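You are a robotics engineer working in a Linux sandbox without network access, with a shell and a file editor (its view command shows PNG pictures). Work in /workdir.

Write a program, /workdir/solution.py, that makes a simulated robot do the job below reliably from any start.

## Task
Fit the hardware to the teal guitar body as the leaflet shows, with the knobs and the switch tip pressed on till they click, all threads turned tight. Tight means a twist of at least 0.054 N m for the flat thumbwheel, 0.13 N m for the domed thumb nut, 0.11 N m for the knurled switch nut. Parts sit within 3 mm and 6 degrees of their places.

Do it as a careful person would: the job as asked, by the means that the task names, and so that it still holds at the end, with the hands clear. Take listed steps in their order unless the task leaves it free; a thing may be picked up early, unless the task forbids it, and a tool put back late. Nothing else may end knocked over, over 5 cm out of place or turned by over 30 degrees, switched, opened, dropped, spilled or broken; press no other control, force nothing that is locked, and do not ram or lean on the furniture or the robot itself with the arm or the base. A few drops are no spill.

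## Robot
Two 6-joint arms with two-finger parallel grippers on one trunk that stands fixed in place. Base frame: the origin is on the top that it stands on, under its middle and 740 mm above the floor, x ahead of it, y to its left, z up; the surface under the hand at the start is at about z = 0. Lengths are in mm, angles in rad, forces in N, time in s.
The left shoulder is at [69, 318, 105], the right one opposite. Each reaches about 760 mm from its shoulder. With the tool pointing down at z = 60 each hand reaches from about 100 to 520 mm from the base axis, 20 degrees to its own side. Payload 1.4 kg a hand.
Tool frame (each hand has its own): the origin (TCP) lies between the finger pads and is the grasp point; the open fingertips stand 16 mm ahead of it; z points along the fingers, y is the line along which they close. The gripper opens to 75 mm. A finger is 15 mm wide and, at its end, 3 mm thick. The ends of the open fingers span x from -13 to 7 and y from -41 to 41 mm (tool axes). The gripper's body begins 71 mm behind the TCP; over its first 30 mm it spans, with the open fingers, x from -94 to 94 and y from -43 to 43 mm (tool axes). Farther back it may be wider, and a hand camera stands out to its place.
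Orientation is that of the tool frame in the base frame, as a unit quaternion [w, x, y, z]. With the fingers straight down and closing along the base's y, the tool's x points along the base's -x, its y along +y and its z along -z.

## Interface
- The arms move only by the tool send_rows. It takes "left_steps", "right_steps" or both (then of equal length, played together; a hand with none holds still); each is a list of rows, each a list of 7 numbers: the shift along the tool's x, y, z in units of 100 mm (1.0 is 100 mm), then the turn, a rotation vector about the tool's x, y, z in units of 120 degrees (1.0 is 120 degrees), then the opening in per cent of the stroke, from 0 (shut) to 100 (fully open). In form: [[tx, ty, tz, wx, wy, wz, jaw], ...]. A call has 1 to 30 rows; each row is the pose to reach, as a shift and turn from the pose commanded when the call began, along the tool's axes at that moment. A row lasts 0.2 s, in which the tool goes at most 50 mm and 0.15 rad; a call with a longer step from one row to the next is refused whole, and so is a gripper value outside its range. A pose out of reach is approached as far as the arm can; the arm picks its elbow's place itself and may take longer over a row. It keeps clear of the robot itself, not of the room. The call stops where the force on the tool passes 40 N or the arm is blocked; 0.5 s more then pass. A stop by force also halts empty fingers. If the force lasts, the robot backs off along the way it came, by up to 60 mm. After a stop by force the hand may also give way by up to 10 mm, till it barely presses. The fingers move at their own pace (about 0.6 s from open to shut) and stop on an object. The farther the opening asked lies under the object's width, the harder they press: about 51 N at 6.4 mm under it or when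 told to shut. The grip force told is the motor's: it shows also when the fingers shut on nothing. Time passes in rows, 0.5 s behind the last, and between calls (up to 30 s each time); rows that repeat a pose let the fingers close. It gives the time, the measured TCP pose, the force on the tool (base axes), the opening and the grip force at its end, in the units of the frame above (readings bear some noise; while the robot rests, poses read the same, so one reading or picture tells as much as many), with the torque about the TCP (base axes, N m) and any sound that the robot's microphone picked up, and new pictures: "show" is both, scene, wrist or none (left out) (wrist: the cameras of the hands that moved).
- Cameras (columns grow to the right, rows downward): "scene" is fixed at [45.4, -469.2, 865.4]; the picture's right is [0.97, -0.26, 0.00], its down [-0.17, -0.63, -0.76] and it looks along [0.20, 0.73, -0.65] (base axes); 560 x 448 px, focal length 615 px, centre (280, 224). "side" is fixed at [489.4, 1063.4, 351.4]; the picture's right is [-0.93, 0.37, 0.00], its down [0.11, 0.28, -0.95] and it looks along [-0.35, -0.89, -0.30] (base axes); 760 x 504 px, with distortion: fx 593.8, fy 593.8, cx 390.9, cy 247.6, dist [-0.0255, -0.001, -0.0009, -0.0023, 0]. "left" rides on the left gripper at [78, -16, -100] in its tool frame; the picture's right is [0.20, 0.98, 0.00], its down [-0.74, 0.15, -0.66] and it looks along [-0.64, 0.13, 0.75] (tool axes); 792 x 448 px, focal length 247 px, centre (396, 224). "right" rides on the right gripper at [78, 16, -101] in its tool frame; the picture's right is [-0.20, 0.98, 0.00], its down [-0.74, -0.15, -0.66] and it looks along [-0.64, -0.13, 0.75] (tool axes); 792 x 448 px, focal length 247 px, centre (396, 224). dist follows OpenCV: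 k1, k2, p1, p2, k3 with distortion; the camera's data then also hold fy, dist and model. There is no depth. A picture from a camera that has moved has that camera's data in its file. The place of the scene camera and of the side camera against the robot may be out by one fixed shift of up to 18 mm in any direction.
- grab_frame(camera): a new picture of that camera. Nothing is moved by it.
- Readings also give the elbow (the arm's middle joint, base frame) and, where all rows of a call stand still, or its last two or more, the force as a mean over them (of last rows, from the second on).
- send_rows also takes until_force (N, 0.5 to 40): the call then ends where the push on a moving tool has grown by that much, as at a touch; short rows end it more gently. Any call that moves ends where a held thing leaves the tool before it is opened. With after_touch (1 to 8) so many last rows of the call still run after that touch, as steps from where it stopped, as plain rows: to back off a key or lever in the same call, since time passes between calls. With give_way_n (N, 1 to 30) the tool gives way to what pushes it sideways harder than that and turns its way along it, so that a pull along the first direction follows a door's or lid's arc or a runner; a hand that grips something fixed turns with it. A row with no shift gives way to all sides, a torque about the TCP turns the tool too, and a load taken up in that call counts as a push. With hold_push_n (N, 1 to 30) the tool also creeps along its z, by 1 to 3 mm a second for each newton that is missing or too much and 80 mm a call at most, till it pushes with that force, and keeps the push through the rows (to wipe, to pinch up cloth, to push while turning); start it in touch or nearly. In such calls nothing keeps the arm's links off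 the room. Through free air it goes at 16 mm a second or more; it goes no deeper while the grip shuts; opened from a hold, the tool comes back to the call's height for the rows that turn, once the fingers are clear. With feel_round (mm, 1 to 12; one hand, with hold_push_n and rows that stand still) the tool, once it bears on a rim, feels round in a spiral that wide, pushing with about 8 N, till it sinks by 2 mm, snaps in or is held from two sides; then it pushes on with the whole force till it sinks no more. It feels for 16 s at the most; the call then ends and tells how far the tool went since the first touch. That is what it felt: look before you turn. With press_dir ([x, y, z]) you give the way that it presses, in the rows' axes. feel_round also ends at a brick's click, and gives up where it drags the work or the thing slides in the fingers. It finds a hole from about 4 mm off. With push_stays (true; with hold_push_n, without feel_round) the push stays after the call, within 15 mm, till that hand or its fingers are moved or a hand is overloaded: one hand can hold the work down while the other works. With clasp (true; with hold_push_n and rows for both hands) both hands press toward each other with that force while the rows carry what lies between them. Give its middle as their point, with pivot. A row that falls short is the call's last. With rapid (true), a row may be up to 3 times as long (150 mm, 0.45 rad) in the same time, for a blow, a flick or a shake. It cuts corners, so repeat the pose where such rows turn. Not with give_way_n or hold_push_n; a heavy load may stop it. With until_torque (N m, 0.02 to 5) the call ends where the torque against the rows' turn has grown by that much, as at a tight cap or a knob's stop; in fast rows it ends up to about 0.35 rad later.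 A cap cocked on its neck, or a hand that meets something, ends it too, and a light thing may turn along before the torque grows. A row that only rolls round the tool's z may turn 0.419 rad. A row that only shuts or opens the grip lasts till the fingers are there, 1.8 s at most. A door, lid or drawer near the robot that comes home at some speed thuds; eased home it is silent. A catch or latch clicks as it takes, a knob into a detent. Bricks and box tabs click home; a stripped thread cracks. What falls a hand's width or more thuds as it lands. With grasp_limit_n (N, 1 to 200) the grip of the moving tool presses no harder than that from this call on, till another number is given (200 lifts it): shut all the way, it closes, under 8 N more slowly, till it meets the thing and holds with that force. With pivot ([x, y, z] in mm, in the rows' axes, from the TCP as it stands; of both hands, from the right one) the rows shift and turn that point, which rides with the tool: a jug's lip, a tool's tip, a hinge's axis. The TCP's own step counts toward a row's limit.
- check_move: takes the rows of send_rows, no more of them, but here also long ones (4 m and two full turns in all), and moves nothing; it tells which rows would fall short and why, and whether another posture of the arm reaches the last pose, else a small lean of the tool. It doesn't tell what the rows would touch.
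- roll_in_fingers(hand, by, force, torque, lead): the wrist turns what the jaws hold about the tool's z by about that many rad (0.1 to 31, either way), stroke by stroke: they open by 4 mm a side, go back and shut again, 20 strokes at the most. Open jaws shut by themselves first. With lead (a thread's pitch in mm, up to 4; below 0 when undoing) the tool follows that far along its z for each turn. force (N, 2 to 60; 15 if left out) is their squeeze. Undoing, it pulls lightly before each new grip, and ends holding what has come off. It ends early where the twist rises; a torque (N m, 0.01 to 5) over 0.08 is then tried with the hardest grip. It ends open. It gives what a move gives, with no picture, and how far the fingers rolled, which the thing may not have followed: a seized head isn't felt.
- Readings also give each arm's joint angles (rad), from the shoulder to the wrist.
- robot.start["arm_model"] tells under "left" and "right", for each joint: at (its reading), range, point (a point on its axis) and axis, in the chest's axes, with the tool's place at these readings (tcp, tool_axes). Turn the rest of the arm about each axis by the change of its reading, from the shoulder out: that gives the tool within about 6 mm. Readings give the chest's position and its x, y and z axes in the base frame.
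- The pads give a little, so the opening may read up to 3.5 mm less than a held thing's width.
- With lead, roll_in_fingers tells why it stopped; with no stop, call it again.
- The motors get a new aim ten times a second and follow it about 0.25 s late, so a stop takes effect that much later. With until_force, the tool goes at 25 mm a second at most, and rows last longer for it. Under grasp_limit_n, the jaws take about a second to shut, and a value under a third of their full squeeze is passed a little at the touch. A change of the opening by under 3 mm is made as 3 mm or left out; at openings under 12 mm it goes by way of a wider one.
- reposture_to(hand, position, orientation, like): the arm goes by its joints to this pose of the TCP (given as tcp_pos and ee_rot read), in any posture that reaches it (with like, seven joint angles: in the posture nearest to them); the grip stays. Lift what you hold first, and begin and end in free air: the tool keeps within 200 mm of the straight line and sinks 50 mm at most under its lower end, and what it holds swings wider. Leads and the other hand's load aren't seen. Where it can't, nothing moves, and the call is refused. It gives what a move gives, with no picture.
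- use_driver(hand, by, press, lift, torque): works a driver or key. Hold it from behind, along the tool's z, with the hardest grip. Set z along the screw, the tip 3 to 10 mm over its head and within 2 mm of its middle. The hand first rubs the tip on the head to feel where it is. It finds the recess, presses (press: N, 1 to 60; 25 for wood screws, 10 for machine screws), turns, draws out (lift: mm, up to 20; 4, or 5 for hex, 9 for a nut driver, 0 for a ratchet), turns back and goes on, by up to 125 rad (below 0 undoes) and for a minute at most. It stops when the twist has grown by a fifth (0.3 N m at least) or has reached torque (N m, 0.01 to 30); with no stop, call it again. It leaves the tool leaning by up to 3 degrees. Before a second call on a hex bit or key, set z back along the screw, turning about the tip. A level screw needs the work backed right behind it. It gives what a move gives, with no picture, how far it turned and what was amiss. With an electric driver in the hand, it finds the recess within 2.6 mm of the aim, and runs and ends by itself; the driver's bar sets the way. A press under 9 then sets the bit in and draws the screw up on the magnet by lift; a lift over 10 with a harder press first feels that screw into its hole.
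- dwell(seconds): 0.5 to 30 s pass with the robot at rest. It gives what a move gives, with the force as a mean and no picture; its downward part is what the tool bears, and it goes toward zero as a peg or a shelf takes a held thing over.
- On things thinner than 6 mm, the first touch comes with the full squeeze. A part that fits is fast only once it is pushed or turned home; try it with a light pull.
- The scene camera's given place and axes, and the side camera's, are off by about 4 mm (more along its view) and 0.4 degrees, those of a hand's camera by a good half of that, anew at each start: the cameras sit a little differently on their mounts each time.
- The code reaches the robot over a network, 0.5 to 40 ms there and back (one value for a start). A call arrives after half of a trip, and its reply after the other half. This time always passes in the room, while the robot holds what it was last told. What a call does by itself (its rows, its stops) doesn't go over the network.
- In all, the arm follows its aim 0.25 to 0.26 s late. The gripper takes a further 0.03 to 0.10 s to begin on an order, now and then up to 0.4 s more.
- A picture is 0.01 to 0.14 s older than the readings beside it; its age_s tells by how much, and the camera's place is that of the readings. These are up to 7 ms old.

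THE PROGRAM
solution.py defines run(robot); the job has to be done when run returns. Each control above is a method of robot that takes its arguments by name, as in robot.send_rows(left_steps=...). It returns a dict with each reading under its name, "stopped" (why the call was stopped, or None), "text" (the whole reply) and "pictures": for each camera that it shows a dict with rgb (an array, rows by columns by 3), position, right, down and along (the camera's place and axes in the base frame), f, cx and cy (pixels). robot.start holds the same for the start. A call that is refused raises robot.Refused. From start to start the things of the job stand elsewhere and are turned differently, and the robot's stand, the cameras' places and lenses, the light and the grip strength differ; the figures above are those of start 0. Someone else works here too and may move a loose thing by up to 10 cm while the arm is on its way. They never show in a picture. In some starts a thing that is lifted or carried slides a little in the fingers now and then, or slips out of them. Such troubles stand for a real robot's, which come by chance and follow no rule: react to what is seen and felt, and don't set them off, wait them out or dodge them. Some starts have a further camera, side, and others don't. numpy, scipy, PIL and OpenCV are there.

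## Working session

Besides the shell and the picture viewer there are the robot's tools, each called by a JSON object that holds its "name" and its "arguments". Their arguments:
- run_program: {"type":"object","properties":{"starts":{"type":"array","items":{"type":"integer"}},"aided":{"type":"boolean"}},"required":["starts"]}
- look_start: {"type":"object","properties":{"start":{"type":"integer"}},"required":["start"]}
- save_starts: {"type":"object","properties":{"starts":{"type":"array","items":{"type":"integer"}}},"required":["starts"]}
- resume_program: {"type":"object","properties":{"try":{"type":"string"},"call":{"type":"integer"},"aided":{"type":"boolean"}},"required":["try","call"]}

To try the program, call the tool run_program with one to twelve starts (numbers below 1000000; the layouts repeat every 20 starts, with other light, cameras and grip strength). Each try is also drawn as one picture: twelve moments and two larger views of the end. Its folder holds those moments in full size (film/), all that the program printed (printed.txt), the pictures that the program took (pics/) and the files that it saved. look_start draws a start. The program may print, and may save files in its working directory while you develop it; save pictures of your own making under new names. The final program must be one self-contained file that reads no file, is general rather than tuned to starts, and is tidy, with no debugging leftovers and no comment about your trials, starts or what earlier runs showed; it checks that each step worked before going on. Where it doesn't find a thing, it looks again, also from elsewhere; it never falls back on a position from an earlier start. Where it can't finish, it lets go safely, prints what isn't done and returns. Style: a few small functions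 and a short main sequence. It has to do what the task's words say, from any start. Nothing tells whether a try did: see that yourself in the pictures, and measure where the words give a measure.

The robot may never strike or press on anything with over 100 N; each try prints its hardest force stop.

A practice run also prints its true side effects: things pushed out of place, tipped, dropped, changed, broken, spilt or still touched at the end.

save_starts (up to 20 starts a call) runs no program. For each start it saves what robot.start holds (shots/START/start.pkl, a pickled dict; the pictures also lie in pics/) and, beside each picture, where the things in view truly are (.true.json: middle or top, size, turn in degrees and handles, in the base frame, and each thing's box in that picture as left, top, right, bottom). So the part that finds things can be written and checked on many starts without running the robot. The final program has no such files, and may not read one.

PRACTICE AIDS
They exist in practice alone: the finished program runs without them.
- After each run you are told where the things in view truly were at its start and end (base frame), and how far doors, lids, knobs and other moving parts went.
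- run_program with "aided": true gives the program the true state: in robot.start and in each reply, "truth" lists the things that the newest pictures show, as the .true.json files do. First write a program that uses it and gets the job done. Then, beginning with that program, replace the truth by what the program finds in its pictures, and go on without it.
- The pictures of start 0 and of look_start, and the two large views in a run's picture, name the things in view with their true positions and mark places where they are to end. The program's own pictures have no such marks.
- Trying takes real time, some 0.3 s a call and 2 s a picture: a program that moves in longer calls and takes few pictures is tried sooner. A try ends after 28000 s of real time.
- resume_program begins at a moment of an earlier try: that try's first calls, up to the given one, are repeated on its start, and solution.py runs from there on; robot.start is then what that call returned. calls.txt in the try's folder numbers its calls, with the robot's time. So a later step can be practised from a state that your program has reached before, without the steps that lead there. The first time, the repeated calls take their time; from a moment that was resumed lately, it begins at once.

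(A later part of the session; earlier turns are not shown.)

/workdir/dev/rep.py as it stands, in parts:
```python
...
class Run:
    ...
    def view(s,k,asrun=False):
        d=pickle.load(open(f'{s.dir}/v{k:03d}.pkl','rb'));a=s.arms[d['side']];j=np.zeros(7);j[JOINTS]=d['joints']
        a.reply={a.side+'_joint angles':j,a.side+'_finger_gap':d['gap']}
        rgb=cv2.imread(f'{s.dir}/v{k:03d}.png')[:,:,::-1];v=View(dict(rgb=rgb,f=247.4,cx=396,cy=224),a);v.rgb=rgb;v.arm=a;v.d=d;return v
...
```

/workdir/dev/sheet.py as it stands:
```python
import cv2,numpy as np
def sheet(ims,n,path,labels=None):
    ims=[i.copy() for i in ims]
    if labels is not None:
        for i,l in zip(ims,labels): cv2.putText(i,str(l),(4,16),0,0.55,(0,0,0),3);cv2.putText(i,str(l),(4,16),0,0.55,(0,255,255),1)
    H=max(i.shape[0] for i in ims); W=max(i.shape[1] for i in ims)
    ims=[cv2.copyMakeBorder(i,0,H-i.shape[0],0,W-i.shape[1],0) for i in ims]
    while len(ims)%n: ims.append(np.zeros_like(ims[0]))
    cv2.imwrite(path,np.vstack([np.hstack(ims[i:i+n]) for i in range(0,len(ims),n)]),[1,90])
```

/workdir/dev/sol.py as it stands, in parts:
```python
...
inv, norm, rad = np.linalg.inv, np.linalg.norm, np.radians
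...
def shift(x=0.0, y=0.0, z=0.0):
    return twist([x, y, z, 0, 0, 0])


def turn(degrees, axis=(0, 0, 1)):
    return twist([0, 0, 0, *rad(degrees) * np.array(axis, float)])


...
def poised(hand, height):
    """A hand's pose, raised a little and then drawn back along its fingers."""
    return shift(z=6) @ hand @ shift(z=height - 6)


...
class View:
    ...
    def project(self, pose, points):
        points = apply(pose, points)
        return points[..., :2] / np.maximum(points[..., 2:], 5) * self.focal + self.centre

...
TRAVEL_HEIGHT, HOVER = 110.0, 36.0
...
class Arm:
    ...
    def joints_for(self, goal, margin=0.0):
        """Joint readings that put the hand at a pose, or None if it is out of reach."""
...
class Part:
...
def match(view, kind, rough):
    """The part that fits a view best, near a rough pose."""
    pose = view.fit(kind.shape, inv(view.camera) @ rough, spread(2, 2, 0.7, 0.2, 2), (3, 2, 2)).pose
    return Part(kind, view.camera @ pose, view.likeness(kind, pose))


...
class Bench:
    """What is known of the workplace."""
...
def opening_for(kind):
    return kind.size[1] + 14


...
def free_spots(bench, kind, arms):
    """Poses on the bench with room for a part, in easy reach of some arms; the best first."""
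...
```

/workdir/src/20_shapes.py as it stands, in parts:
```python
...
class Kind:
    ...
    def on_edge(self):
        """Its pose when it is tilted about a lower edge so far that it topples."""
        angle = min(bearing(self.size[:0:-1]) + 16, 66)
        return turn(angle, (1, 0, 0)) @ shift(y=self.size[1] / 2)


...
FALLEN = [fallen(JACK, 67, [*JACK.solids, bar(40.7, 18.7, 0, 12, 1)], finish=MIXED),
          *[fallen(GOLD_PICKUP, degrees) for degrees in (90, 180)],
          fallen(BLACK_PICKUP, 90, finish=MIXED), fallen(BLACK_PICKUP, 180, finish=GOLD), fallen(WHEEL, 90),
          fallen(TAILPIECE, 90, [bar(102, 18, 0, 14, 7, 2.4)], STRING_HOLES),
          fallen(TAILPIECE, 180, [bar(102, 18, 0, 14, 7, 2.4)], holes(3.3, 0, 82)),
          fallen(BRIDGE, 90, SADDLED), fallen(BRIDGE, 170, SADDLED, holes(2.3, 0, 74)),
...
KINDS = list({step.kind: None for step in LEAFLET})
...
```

```bash
cd /workdir/runs; cat ../dev/tipped.py | head -40; for r in 039_* 040_*; do grep -E "^DROP |^TRUTH|^RESULT" $r/log.txt | python3 -c "
import sys,re
cur=None
for l in sys.stdin:
    if l.startswith('DROP '): cur=re.match(r'DROP (.*) (rise|swing)',l)[1];tr=[]
    elif l.startswith('TRUTH') and cur: 
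        m=re.match(r'TRUTH (.*) \[(.*)\] tilt (\d+) \[(.*?),',l); 
        if cur.split()[-1][:4] in m[1] or cur=='thumbwheel' and 'wheel' in m[1]: tr.append((m[3],m[4]))
    elif l.startswith('RESULT') and cur:
        print(cur,'|',tr[:1],'|','LOST' if 'LOST' in l else 'ok');cur=None
"; done | sort | uniq -c; grep -A22 "^body" 041_start105/log.txt | head -1; grep -B19 "CHECKPOINT" 041_start105/log.txt | head -20; grep "^body" 037_start105/log.txt;  grep -B19 "CHECKPOINT" 037_start105/log.txt | head -20
```

```text
# crops of tipped parts in the logged views of aided runs
import glob,pickle,sys,cv2,numpy as np,collections
from numpy.linalg import inv
found=collections.defaultdict(list)
for d in sorted(glob.glob('/workdir/runs/039_*')+glob.glob('/workdir/runs/040_*')):
    st=pickle.load(open(d+'/start.pkl','rb'))
    for f in sorted(glob.glob(d+'/v*.pkl')):
        s=pickle.load(open(f,'rb'));cam=s['hand']@s['mount'];p=st['pictures'][s['side']]
        for t in s['truth'] or []:
            if t['tilt']>45:
                q=(inv(cam)@np.r_[t['centre'],1])[:3]
                if 90<q[2]<230:
                    u=q[:2]/q[2]*p['f']+[p['cx'],p['cy']]
                    if 130<u[0]<660 and 50<u[1]<215 and (abs(u[0]-400)>130 or u[1]<170):
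                        found[(t['name'],int(round(t['tilt']/30)*30))].append((f,u,q[2],t))
pickle.dump(dict(found),open('/tmp/tipped.pkl','wb'))
for k,v in sorted(found.items()): print(k,len(v),len({(x[0].split('/')[3],round(x[3]['centre'][0]/15),round(x[3]['centre'][1]/15)) for x in v}))
      1 black knob | [('0', '0.0')] | ok
      6 black knob | [] | LOST
      1 black knob | [] | ok
      1 black pickup | [('0', '0.0')] | ok
      1 black pickup | [('180', '0.0')] | LOST
      1 black pickup | [('90', '0.0')] | LOST
      1 black pickup | [] | LOST
      1 bridge | [('0', '0.0')] | ok
      1 bridge | [('90', '0.0')] | LOST
      1 bridge | [] | LOST
      1 bridge | [] | ok
      1 domed nut | [('0', '0.0')] | LOST
      1 domed nut | [('0', '43.0')] | LOST
      1 domed nut | [('180', '0.0')] | ok
      1 domed nut | [('90', '-4.0')] | LOST
      3 domed nut | [] | LOST
      3 gold pickup | [('0', '0.0')] | ok
      1 gold pickup | [('90', '0.0')] | LOST
      2 jack plate | [('0', '0.0')] | ok
      2 jack plate | [('67', '-5.0')] | LOST
      2 orange knob | [('0', '0.0')] | LOST
      1 orange knob | [('0', '0.0')] | ok
      1 orange knob | [('0', '43.0')] | ok
      1 orange knob | [('180', '0.0')] | LOST
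      2 orange knob | [] | LOST
      1 orange knob | [] | ok
      1 ring | [('0', '0.0')] | LOST
      1 ring | [('0', '0.0')] | ok
      1 ring | [('10', '0.0')] | ok
      1 ring | [('12', '43.0')] | LOST
      1 ring | [('88', '0.0')] | ok
      2 ring | [] | ok
      1 switch nut | [('0', '0.0')] | ok
      3 switch nut | [] | ok
      3 switch tip | [] | LOST
      2 tailpiece | [('90', '0.0')] | LOST
      1 tailpiece | [] | ok
      5 thumbwheel | [('0', '0.0')] | ok
      1 thumbwheel | [] | LOST
      1 thumbwheel | [] | ok
      1 washer | [('0', '0.0')] | LOST
      2 washer | [('0', '0.0')] | ok
      1 washer | [] | ok
body [344.36  26.49  44.15   0.     0.     1.9 ]
black knob [221.46 479.38  -0.13   0.     0.    41.89] 0.9595217431786608
gold pickup [174.9  300.24  -0.69   0.     0.   120.85] 0.960611831462318
thumbwheel [210.94 433.96  -0.05   0.     0.    61.76] 0.9727872713303245
orange knob [262.7  252.02   0.02   0.     0.   -30.29] 0.9478194459716495
switch nut [373.79 386.26  -0.31   0.     0.    70.06] 0.9731355349171036
black knob [279.51 477.86  -0.01   0.     0.    21.01] 0.9653941946900447
washer [268.07 384.5   -0.36   0.     0.   151.23] 0.9663453166203152
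thumbwheel [126.14 471.76  -0.01   0.     0.    61.71] 0.957047274572671
ring [322.59 298.58  -0.32   0.     0.    89.09] 0.9465687082449319
ring [396.51 280.85  -0.88   0.     0.    98.7 ] 0.92397331505424
switch tip [229.65 213.96  -0.08   0.     0.    41.87] 0.9490907195670572
domed nut [267.22 316.99  -0.12   0.     0.   151.22] 0.8872695787432138
domed nut [138.74 403.32  -0.01   0.     0.    11.32] 0.9098542892704711
jack plate [360.39 467.86   0.3    0.     0.    91.62] 0.9214827699623269
bridge [425.83 403.03  -0.79   0.     0.    77.16] 0.97137645141656
black pickup [101.62 161.35  -0.42   0.     0.   -52.58] 0.9052237375766874
tailpiece [508.11 465.41  -0.63   0.     0.    98.89] 0.9154769391840681
tailpiece [245.72 669.76   0.12   0.     0.   179.52] 0.6677387233193004
jack plate [ 316.89  622.32    0.09    0.      0.   -179.16] 0.6394589031091655
CHECKPOINT 65 0 jack plate 
body [345.55  25.65  44.07   0.     0.     2.02]
black knob [222.9  480.61  -0.03   0.     0.    42.13] 0.9584974827689346
gold pickup [177.37 300.55   0.36   0.     0.   120.83] 0.9599012702199973
thumbwheel [212.22 435.28   0.02   0.     0.    20.35] 0.9611745328474931
washer [267.93 386.04  -0.22   0.     0.   151.73] 0.9636490851024989
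orange knob [263.14 252.98  -0.17   0.     0.    42.06] 0.9422994820671416
switch nut [383.68 387.6    0.06   0.     0.    42.12] 0.9709241511344633
black knob [280.9  477.75  -0.03   0.     0.    20.33] 0.9600453603120329
thumbwheel [126.69 473.95  -0.05   0.     0.    61.75] 0.9611283338464791
ring [324.57 298.02   0.06   0.     0.    89.03] 0.9373196188594005
ring [398.56 280.33  -0.5    0.     0.    98.56] 0.9200990365564957
switch tip [231.41 214.13  -0.1    0.     0.    42.11] 0.9386999569341926
domed nut [267.15 318.29  -0.12   0.     0.   151.73] 0.8782369474444076
domed nut [141.34 403.94  -0.03   0.     0.    11.58] 0.8848360570180861
jack plate [362.91 471.61   0.38   0.     0.    91.43] 0.9126482937515213
bridge [426.62 403.91  -0.72   0.     0.    77.17] 0.9696866374527815
black pickup [100.95 162.15   0.07   0.     0.   -52.25] 0.9032639022851348
tailpiece [508.92 467.3   -0.86   0.     0.    98.67] 0.9240789548419306
tailpiece [ 144.36  590.69    0.26    0.      0.   -179.05] 0.728486633494311
jack plate [ 313.92  623.15    0.1     0.      0.   -179.04] 0.6231114090831222
CHECKPOINT 65 0 jack plate 
```

```bash
cd /workdir/dev; cat > t8.py <<'EOF'
from rep import *
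import collections
def load(name):
    R=Run(name);f=sorted(glob.glob(R.dir+'/ck*.pkl'))[0];s=pickle.load(open(f,'rb'));KN={k.name:k for k in KINDS}
    arms=list(R.arms.values());arms[0].partner,arms[1].partner=arms[::-1]
    return R,Bench(arms,s['body'],s['leaflet'],[Part(KN[n],p,sc) for n,p,sc in s['loose']],[],s['ground'])
if __name__=='__main__':
  for name in ['041_start100','041_start105','038_start104','038_start112','038_start116','038_start133']:
    R,b=load(name);arm=b.arms[0]
    for kind in (FALLEN[1],FALLEN[2],FALLEN[6]):
        c=collections.Counter();held=shift(z=-kind.grip)
        spots=free_spots(b,kind,(arm,arm));ok=[]
        for pose in spots:
          for flip in (0,180):
            hand=pose@kind.on_edge()@inv(turn(flip)@held)
            room=b.room(hand,opening_for(kind));ik=all(arm.joints_for(poised(hand,h) if h else hand,0.04) is not None for h in(0,HOVER))
            c[flip,room>10,ik]+=1
        print(name,kind.name,kind.tipped,len(spots),{k:v for k,v in sorted(c.items()) if k[1] or k[2]})
EOF
time python3 t8.py
```

```text
041_start100 gold pickup 90 438 {(0, np.False_, True): 44, (0, np.True_, False): 90, (0, np.True_, True): 78, (180, np.False_, True): 111, (180, np.True_, False): 145, (180, np.True_, True): 23}
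041_start100 gold pickup 180 368 {(0, np.False_, True): 22, (0, np.True_, False): 56, (0, np.True_, True): 46, (180, np.False_, True): 62, (180, np.True_, False): 101}
041_start100 tailpiece 90 388 {(0, np.False_, True): 53, (0, np.True_, False): 43, (0, np.True_, True): 49, (180, np.False_, True): 96, (180, np.True_, False): 90, (180, np.True_, True): 2}
041_start105 gold pickup 90 286 {(0, np.False_, True): 43, (0, np.True_, False): 48, (0, np.True_, True): 45, (180, np.False_, True): 77, (180, np.True_, False): 83, (180, np.True_, True): 8}
041_start105 gold pickup 180 224 {(0, np.False_, True): 25, (0, np.True_, False): 40, (0, np.True_, True): 22, (180, np.False_, True): 41, (180, np.True_, False): 59}
041_start105 tailpiece 90 244 {(0, np.False_, True): 41, (0, np.True_, False): 32, (0, np.True_, True): 23, (180, np.False_, True): 62, (180, np.True_, False): 52}
038_start104 gold pickup 90 460 {(0, np.False_, True): 45, (0, np.True_, False): 93, (0, np.True_, True): 82, (180, np.False_, True): 88, (180, np.True_, False): 135, (180, np.True_, True): 40}
038_start104 gold pickup 180 376 {(0, np.False_, True): 27, (0, np.True_, False): 53, (0, np.True_, True): 47, (180, np.False_, True): 63, (180, np.True_, False): 94, (180, np.True_, True): 2}
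038_start104 tailpiece 90 334 {(0, np.False_, True): 47, (0, np.True_, False): 39, (0, np.True_, True): 28, (180, np.False_, True): 70, (180, np.True_, False): 60, (180, np.True_, True): 3}
038_start112 gold pickup 90 220 {(0, np.False_, True): 55, (0, np.True_, False): 27, (0, np.True_, True): 18, (180, np.False_, True): 63, (180, np.True_, False): 29, (180, np.True_, True): 13}
038_start112 gold pickup 180 130 {(0, np.False_, True): 21, (0, np.True_, False): 12, (0, np.True_, True): 5, (180, np.False_, True): 25, (180, np.True_, False): 15}
038_start112 tailpiece 90 312 {(0, np.False_, True): 73, (0, np.True_, False): 8, (0, np.True_, True): 3, (180, np.False_, True): 97, (180, np.True_, False): 9, (180, np.True_, True): 1}
038_start116 gold pickup 90 334 {(0, np.False_, True): 35, (0, np.True_, False): 57, (0, np.True_, True): 57, (180, np.False_, True): 91, (180, np.True_, False): 104, (180, np.True_, True): 7}
038_start116 gold pickup 180 294 {(0, np.False_, True): 14, (0, np.True_, False): 58, (0, np.True_, True): 42, (180, np.False_, True): 48, (180, np.True_, False): 94}
038_start116 tailpiece 90 312 {(0, np.False_, True): 39, (0, np.True_, False): 41, (0, np.True_, True): 37, (180, np.False_, True): 85, (180, np.True_, False): 77}
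038_start133 gold pickup 90 462 {(0, np.False_, True): 56, (0, np.True_, False): 79, (0, np.True_, True): 80, (180, np.False_, True): 111, (180, np.True_, False): 142, (180, np.True_, True): 16}
038_start133 gold pickup 180 370 {(0, np.False_, True): 20, (0, np.True_, False): 64, (0, np.True_, True): 48, (180, np.False_, True): 54, (180, np.True_, False): 106, (180, np.True_, True): 1}
038_start133 tailpiece 90 478 {(0, np.False_, True): 66, (0, np.True_, False): 51, (0, np.True_, True): 54, (180, np.False_, True): 117, (180, np.True_, False): 106, (180, np.True_, True): 1}
real	2m13.765s
user	2m11.416s
sys	0m0.195s
```

```bash
cd /workdir/runs; for r in 041_start100 041_start105; do grep -E "dropped|ROUND" $r/log.txt | cut -c1-330 | head -24; done; grep -h cpu 041_start100/log.txt | sort -k2 -n | tail -5
```

```text
    dropped [(0, 204.0, 19.0, 1.0, 0.92), (0, 201.0, 18.0, 1.0, 0.85), (0, 205.0, 18.0, 1.0, 0.76), (0, 201.0, 18.0, 1.0, 0.76), (0, 204.0, 20.0, 1.0, 0.73), (90, 200.0, 21.0, 1.0, 0.68), (90, 200.0, 21.0, 1.0, 0.68), (90, 201.0, 18.0, 1.0, 0.66), (90, 201.0, 18.0, 1.0, 0.65), (180, 204.0, 19.0, 1.0, 0.51), (90, 264.0, 32.0, 44.
ROUND orange knob views 33 37 seen (0, array([203.59,  18.86]), 0.92) truth [('orange knob', [203.0, 20.0, 8.0], 0)]
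    dropped [(90, 177.0, -18.0, 1.0, 0.94), (90, 179.0, -18.0, 1.0, 0.94), (90, 177.0, -18.0, 1.0, 0.94), (90, 176.0, -18.0, 1.0, 0.93), (90, 179.0, -18.0, 1.0, 0.93), (90, 180.0, -17.0, 2.0, 0.81), (90, 180.0, -18.0, 1.0, 0.81), (90, 180.0, -18.0, 1.0, 0.8), (90, 180.0, -17.0, 1.0, 0.8), (90, 177.0, -18.0, 1.0, 0.79), (180, 177
ROUND gold pickup views 43 47 seen (90, array([177.08, -17.75]), 0.94) truth [('covered gold pickup', [179.0, -18.0, 19.0], 90)]
    dropped [(180, 121.0, 49.0, 2.0, 0.96), (180, 121.0, 49.0, 2.0, 0.95), (180, 122.0, 48.0, 2.0, 0.95), (180, 123.0, 50.0, 2.0, 0.95), (180, 124.0, 48.0, 2.0, 0.92), (0, 122.0, 48.0, 3.0, 0.86), (0, 124.0, 49.0, 3.0, 0.82), (0, 121.0, 49.0, 3.0, 0.76), (0, 121.0, 48.0, 2.0, 0.74), (0, 124.0, 49.0, 3.0, 0.71), (0, 113.0, 43.0, 
ROUND gold pickup views 50 54 seen (180, array([120.89,  48.87]), 0.96) truth [('covered gold pickup', [123.0, 49.0, 13.0], 0)]
    dropped [(90, 132.0, 50.0, 2.0, 0.92), (90, 133.0, 51.0, 2.0, 0.92), (90, 132.0, 51.0, 2.0, 0.92), (90, 132.0, 52.0, 2.0, 0.91), (90, 133.0, 51.0, 2.0, 0.91), (90, 132.0, 53.0, 2.0, 0.91), (90, 131.0, 51.0, 2.0, 0.91), (90, 131.0, 51.0, 2.0, 0.9), (90, 134.0, 52.0, 1.0, 0.88), (90, 134.0, 51.0, 1.0, 0.87), (180, 132.0, 58.0,
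ROUND gold pickup views 57 61 seen (90, array([131.66,  50.35]), 0.92) truth [('covered gold pickup', [133.0, 47.0, 19.0], 90)]
    dropped [(180, 123.0, 50.0, 2.0, 0.96), (180, 122.0, 49.0, 2.0, 0.96), (180, 123.0, 51.0, 2.0, 0.95), (180, 122.0, 51.0, 2.0, 0.95), (180, 125.0, 51.0, 3.0, 0.95), (0, 122.0, 50.0, 3.0, 0.89), (0, 123.0, 49.0, 2.0, 0.88), (0, 124.0, 51.0, 3.0, 0.87), (0, 122.0, 49.0, 3.0, 0.86), (0, 125.0, 50.0, 3.0, 0.85), (0, 114.0, 46.0, 
ROUND gold pickup views 64 68 seen (0, array([122.03,  50.45]), 0.89) truth [('covered gold pickup', [123.0, 50.0, 13.0], 0)]
    dropped [(0, 310.0, 318.0, 1.0, 0.84), (0, 310.0, 319.0, 1.0, 0.83), (0, 309.0, 319.0, 1.0, 0.83), (0, 309.0, 320.0, 1.0, 0.83), (0, 309.0, 320.0, 1.0, 0.79), (180, 310.0, 319.0, 1.0, 0.76), (180, 309.0, 320.0, 1.0, 0.65), (180, 308.0, 320.0, 1.0, 0.64)]
ROUND tailpiece views 75 79 seen (0, array([310.43, 318.33]), 0.84) truth [('tailpiece', [310.0, 318.0, 7.0], 0)]
    dropped [(90, 205.0, -41.0, -0.0, 0.76), (90, 205.0, -41.0, -0.0, 0.75), (90, 208.0, -42.0, 0.0, 0.72), (180, 225.0, -40.0, 0.0, 0.72), (90, 208.0, -42.0, 0.0, 0.69), (90, 227.0, -40.0, 0.0, 0.57), (90, 227.0, -40.0, 0.0, 0.57), (90, 207.0, -41.0, 0.0, 0.49), (0, 225.0, -40.0, 0.0, 0.43), (90, 318.0, -64.0, 44.0, 0.35), (90,
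ROUND orange knob views 74 78 seen (90, array([204.63, -40.54]), 0.76) truth [('orange knob', [224.0, -50.0, 8.0], 180), ('orange knob', [203.0, -49.0, 12.0], 90)]
    dropped [(90, 204.0, -45.0, 0.0, 0.79), (90, 204.0, -44.0, 0.0, 0.79), (90, 204.0, -44.0, 0.0, 0.78), (90, 204.0, -45.0, 0.0, 0.78), (90, 224.0, -43.0, 1.0, 0.59), (90, 223.0, -43.0, 1.0, 0.55), (0, 228.0, -46.0, 1.0, 0.54), (180, 228.0, -45.0, 1.0, 0.49), (90, 206.0, -45.0, 1.0, 0.47), (90, 207.0, -46.0, 0.0, 0.45), (90, 20
ROUND orange knob views 84 88 seen (90, array([203.88, -44.87]), 0.79) truth [('orange knob', [224.0, -50.0, 8.0], 180), ('orange knob', [203.0, -49.0, 12.0], 90)]
    dropped [(180, 111.0, 79.0, 2.0, 0.97), (180, 112.0, 82.0, 2.0, 0.96), (180, 110.0, 80.0, 2.0, 0.96), (180, 110.0, 80.0, 1.0, 0.96), (180, 110.0, 79.0, 0.0, 0.96), (0, 110.0, 80.0, 1.0, 0.91), (0, 111.0, 79.0, 2.0, 0.9), (0, 110.0, 80.0, 3.0, 0.77), (0, 110.0, 80.0, 2.0, 0.76), (0, 121.0, 81.0, 2.0, 0.65), (0, 121.0, 79.0, 2
ROUND gold pickup views 91 95 seen (0, array([110.41,  79.6 ]), 0.91) truth [('open black pickup', [108.0, 154.0, 13.0], 0), ('covered gold pickup', [113.0, 78.0, 13.0], 0)]
    dropped [(0, 153.0, -21.0, -1.0, 0.8), (180, 152.0, -22.0, -1.0, 0.77), (180, 153.0, -20.0, -1.0, 0.77), (180, 154.0, -22.0, -0.0, 0.72), (180, 150.0, -21.0, -1.0, 0.7), (0, 152.0, -23.0, -0.0, 0.69), (180, 150.0, -21.0, -0.0, 0.58), (0, 153.0, -24.0, -0.0, 0.58), (0, 149.0, -22.0, 0.0, 0.55), (180, 254.0, -42.0, 44.0, 0.12)
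ROUND tailpiece views 101 105 seen (0, array([153.04, -20.58]), 0.8) truth [('tailpiece', [152.0, -25.0, 7.0], 0), ('orange knob', [224.0, -50.0, 8.0], 180)]
    dropped [(0, 248.0, 223.0, -1.0, 0.91), (0, 250.0, 222.0, -0.0, 0.91), (0, 248.0, 224.0, -1.0, 0.91), (0, 249.0, 225.0, -1.0, 0.9), (90, 248.0, 222.0, -1.0, 0.83), (90, 249.0, 222.0, -0.0, 0.83), (90, 248.0, 224.0, -0.0, 0.83), (90, 248.0, 225.0, -0.0, 0.82), (90, 248.0, 224.0, -1.0, 0.81), (90, 249.0, 222.0, -0.0, 0.78), (9
ROUND bridge views 111 115 seen (0, array([248.14, 222.86]), 0.91) truth [('cream pickup ring', [333.0, 285.0, 4.0], 0), ('saddle bridge', [255.0, 213.0, 7.0], 0), ('domed thumb nut', [279.0, 303.0, 7.0], 0)]
    dropped [(0, 311.0, 422.0, 1.0, 0.89), (0, 312.0, 422.0, 1.0, 0.89), (0, 311.0, 422.0, 1.0, 0.89), (0, 311.0, 422.0, 1.0, 0.89), (0, 310.0, 424.0, 1.0, 0.81), (90, 310.0, 423.0, 1.0, 0.57), (180, 310.0, 423.0, 1.0, 0.38), (180, 313.0, 420.0, 1.0, 0.24)]
ROUND domed nut views 121 125 seen (0, array([310.86, 422.38]), 0.89) truth [('jack plate', [376.0, 452.0, 9.0], 0), ('cream switch washer', [282.0, 370.0, 2.0], 0), ('domed thumb nut', [325.0, 409.0, 7.0], 0), ('flat thumbwheel', [226.0, 421.0, 3.0], 0), ('domed thumb nut', [279.0, 303.0, 7.0], 0), ('black knob', [236.0, 465.0,
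    dropped [(0, 267.0, 440.0, -0.0, 0.94), (0, 267.0, 441.0, 0.0, 0.94), (0, 266.0, 441.0, 0.0, 0.94), (0, 268.0, 441.0, 0.0, 0.94), (0, 267.0, 441.0, 0.0, 0.94), (90, 268.0, 442.0, 0.0, 0.65), (90, 263.0, 442.0, 0.0, 0.59), (90, 268.0, 441.0, 0.0, 0.59), (90, 263.0, 442.0, 0.0, 0.57), (90, 263.0, 441.0, 0.0, 0.56), (90, 263.0,
ROUND black knob views 131 135 seen (0, array([267.37, 439.96]), 0.94) truth [('jack plate', [376.0, 452.0, 9.0], 0), ('cream switch washer', [282.0, 370.0, 2.0], 0), ('flat thumbwheel', [144.0, 460.0, 3.0], 0), ('domed thumb nut', [325.0, 407.0, 7.0], 0), ('flat thumbwheel', [226.0, 421.0, 3.0], 0), ('black knob', [236.0, 465.0
    dropped []
ROUND black pickup views 141 145 seen None truth [('open black pickup', [282.0, 370.0, 17.0], 0), ('cream pickup ring', [333.0, 285.0, 4.0], 0), ('jack plate', [376.0, 452.0, 9.0], 0), ('cream switch washer', [282.0, 370.0, 2.0], 0), ('domed thumb nut', [325.0, 407.0, 7.0], 0), ('flat thumbwheel', [226.0, 421.0, 3.0], 0), ('dome
    dropped [(0, 413.0, 421.0, -0.0, 0.9), (0, 412.0, 421.0, -1.0, 0.9), (0, 411.0, 423.0, -0.0, 0.9), (0, 411.0, 423.0, -0.0, 0.9), (0, 411.0, 423.0, -0.0, 0.9)]
ROUND jack plate views 168 172 seen (0, array([413.34, 421.08]), 0.9) truth [('jack plate', [425.0, 406.0, 9.0], 0), ('domed thumb nut', [325.0, 407.0, 7.0], 0), ('black knob', [285.0, 425.0, 8.0], 0)]
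    dropped [(0, 216.0, 195.0, -1.0, 0.84), (0, 216.0, 197.0, -1.0, 0.76), (90, 215.0, 197.0, -1.0, 0.25), (180, 304.0, 112.0, 44.0, 0.07)]
ROUND switch tip views 198 202 seen (0, array([215.91, 194.51]), 0.84) truth [('saddle bridge', [258.0, 208.0, 7.0], 0), ('domed thumb nut', [279.0, 303.0, 7.0], 0)]
    dropped [(90, 168.0, -102.0, 3.0, 0.93), (90, 168.0, -102.0, 3.0, 0.93), (90, 168.0, -103.0, 3.0, 0.93), (90, 168.0, -102.0, 3.0, 0.92), (90, 168.0, -101.0, 3.0, 0.91), (90, 168.0, -101.0, 3.0, 0.86), (90, 168.0, -101.0, 3.0, 0.86), (90, 168.0, -101.0, 3.0, 0.86), (90, 168.0, -103.0, 3.0, 0.85), (90, 167.0, -100.0, 3.0, 0.85
ROUND switch tip views 206 210 seen (90, array([ 167.92, -101.81]), 0.93) truth [('orange knob', [224.0, -50.0, 8.0], 180)]
    dropped [(90, 189.0, -103.0, 2.0, 0.92), (90, 189.0, -102.0, 2.0, 0.92), (90, 188.0, -103.0, 2.0, 0.91), (90, 189.0, -102.0, 2.0, 0.91), (90, 188.0, -103.0, 2.0, 0.91), (90, 188.0, -102.0, 2.0, 0.82), (90, 189.0, -104.0, 2.0, 0.81), (90, 189.0, -104.0, 2.0, 0.81), (90, 189.0, -103.0, 2.0, 0.81), (90, 187.0, -104.0, 2.0, 0.8)
ROUND switch tip views 213 217 seen (90, array([ 188.9 , -102.95]), 0.92) truth [('orange knob', [224.0, -50.0, 8.0], 180)]
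  cpu 4.4
  cpu 4.8
  cpu 4.8
  cpu 4.9
  cpu 5.8
```

```bash
cd /workdir/dev; cat > t9.py <<'EOF'
from rep import *
tiles=[]
for name,ks in (('041_start100',range(43,48)),('041_start100',range(50,55)),('041_start105',range(74,79)),('041_start105',range(220,225))):
    R=Run(name);d=pickle.load(open(f'{R.dir}/lr{ks[0]:03d}.pkl','rb'));row=[]
    c=d['truth'][-1]['centre'] if ks[0]!=220 else [313.7,454.4,5]
    for k in ks:
        v=R.view(k);u=v.project(inv(v.camera),np.array([c],float))[0];im=cv2.copyMakeBorder(v.rgb[:,:,::-1],200,200,200,200,0);x,y=(u+200).astype(int)
        row.append(cv2.resize(im[y-55:y+55,x-70:x+70],None,fx=2.2,fy=2.2,interpolation=cv2.INTER_CUBIC))
    tiles.append(np.hstack(row))
cv2.imwrite('../view/a.jpg',np.vstack(tiles))
EOF
python3 t9.py
```

```text
(no output)
```

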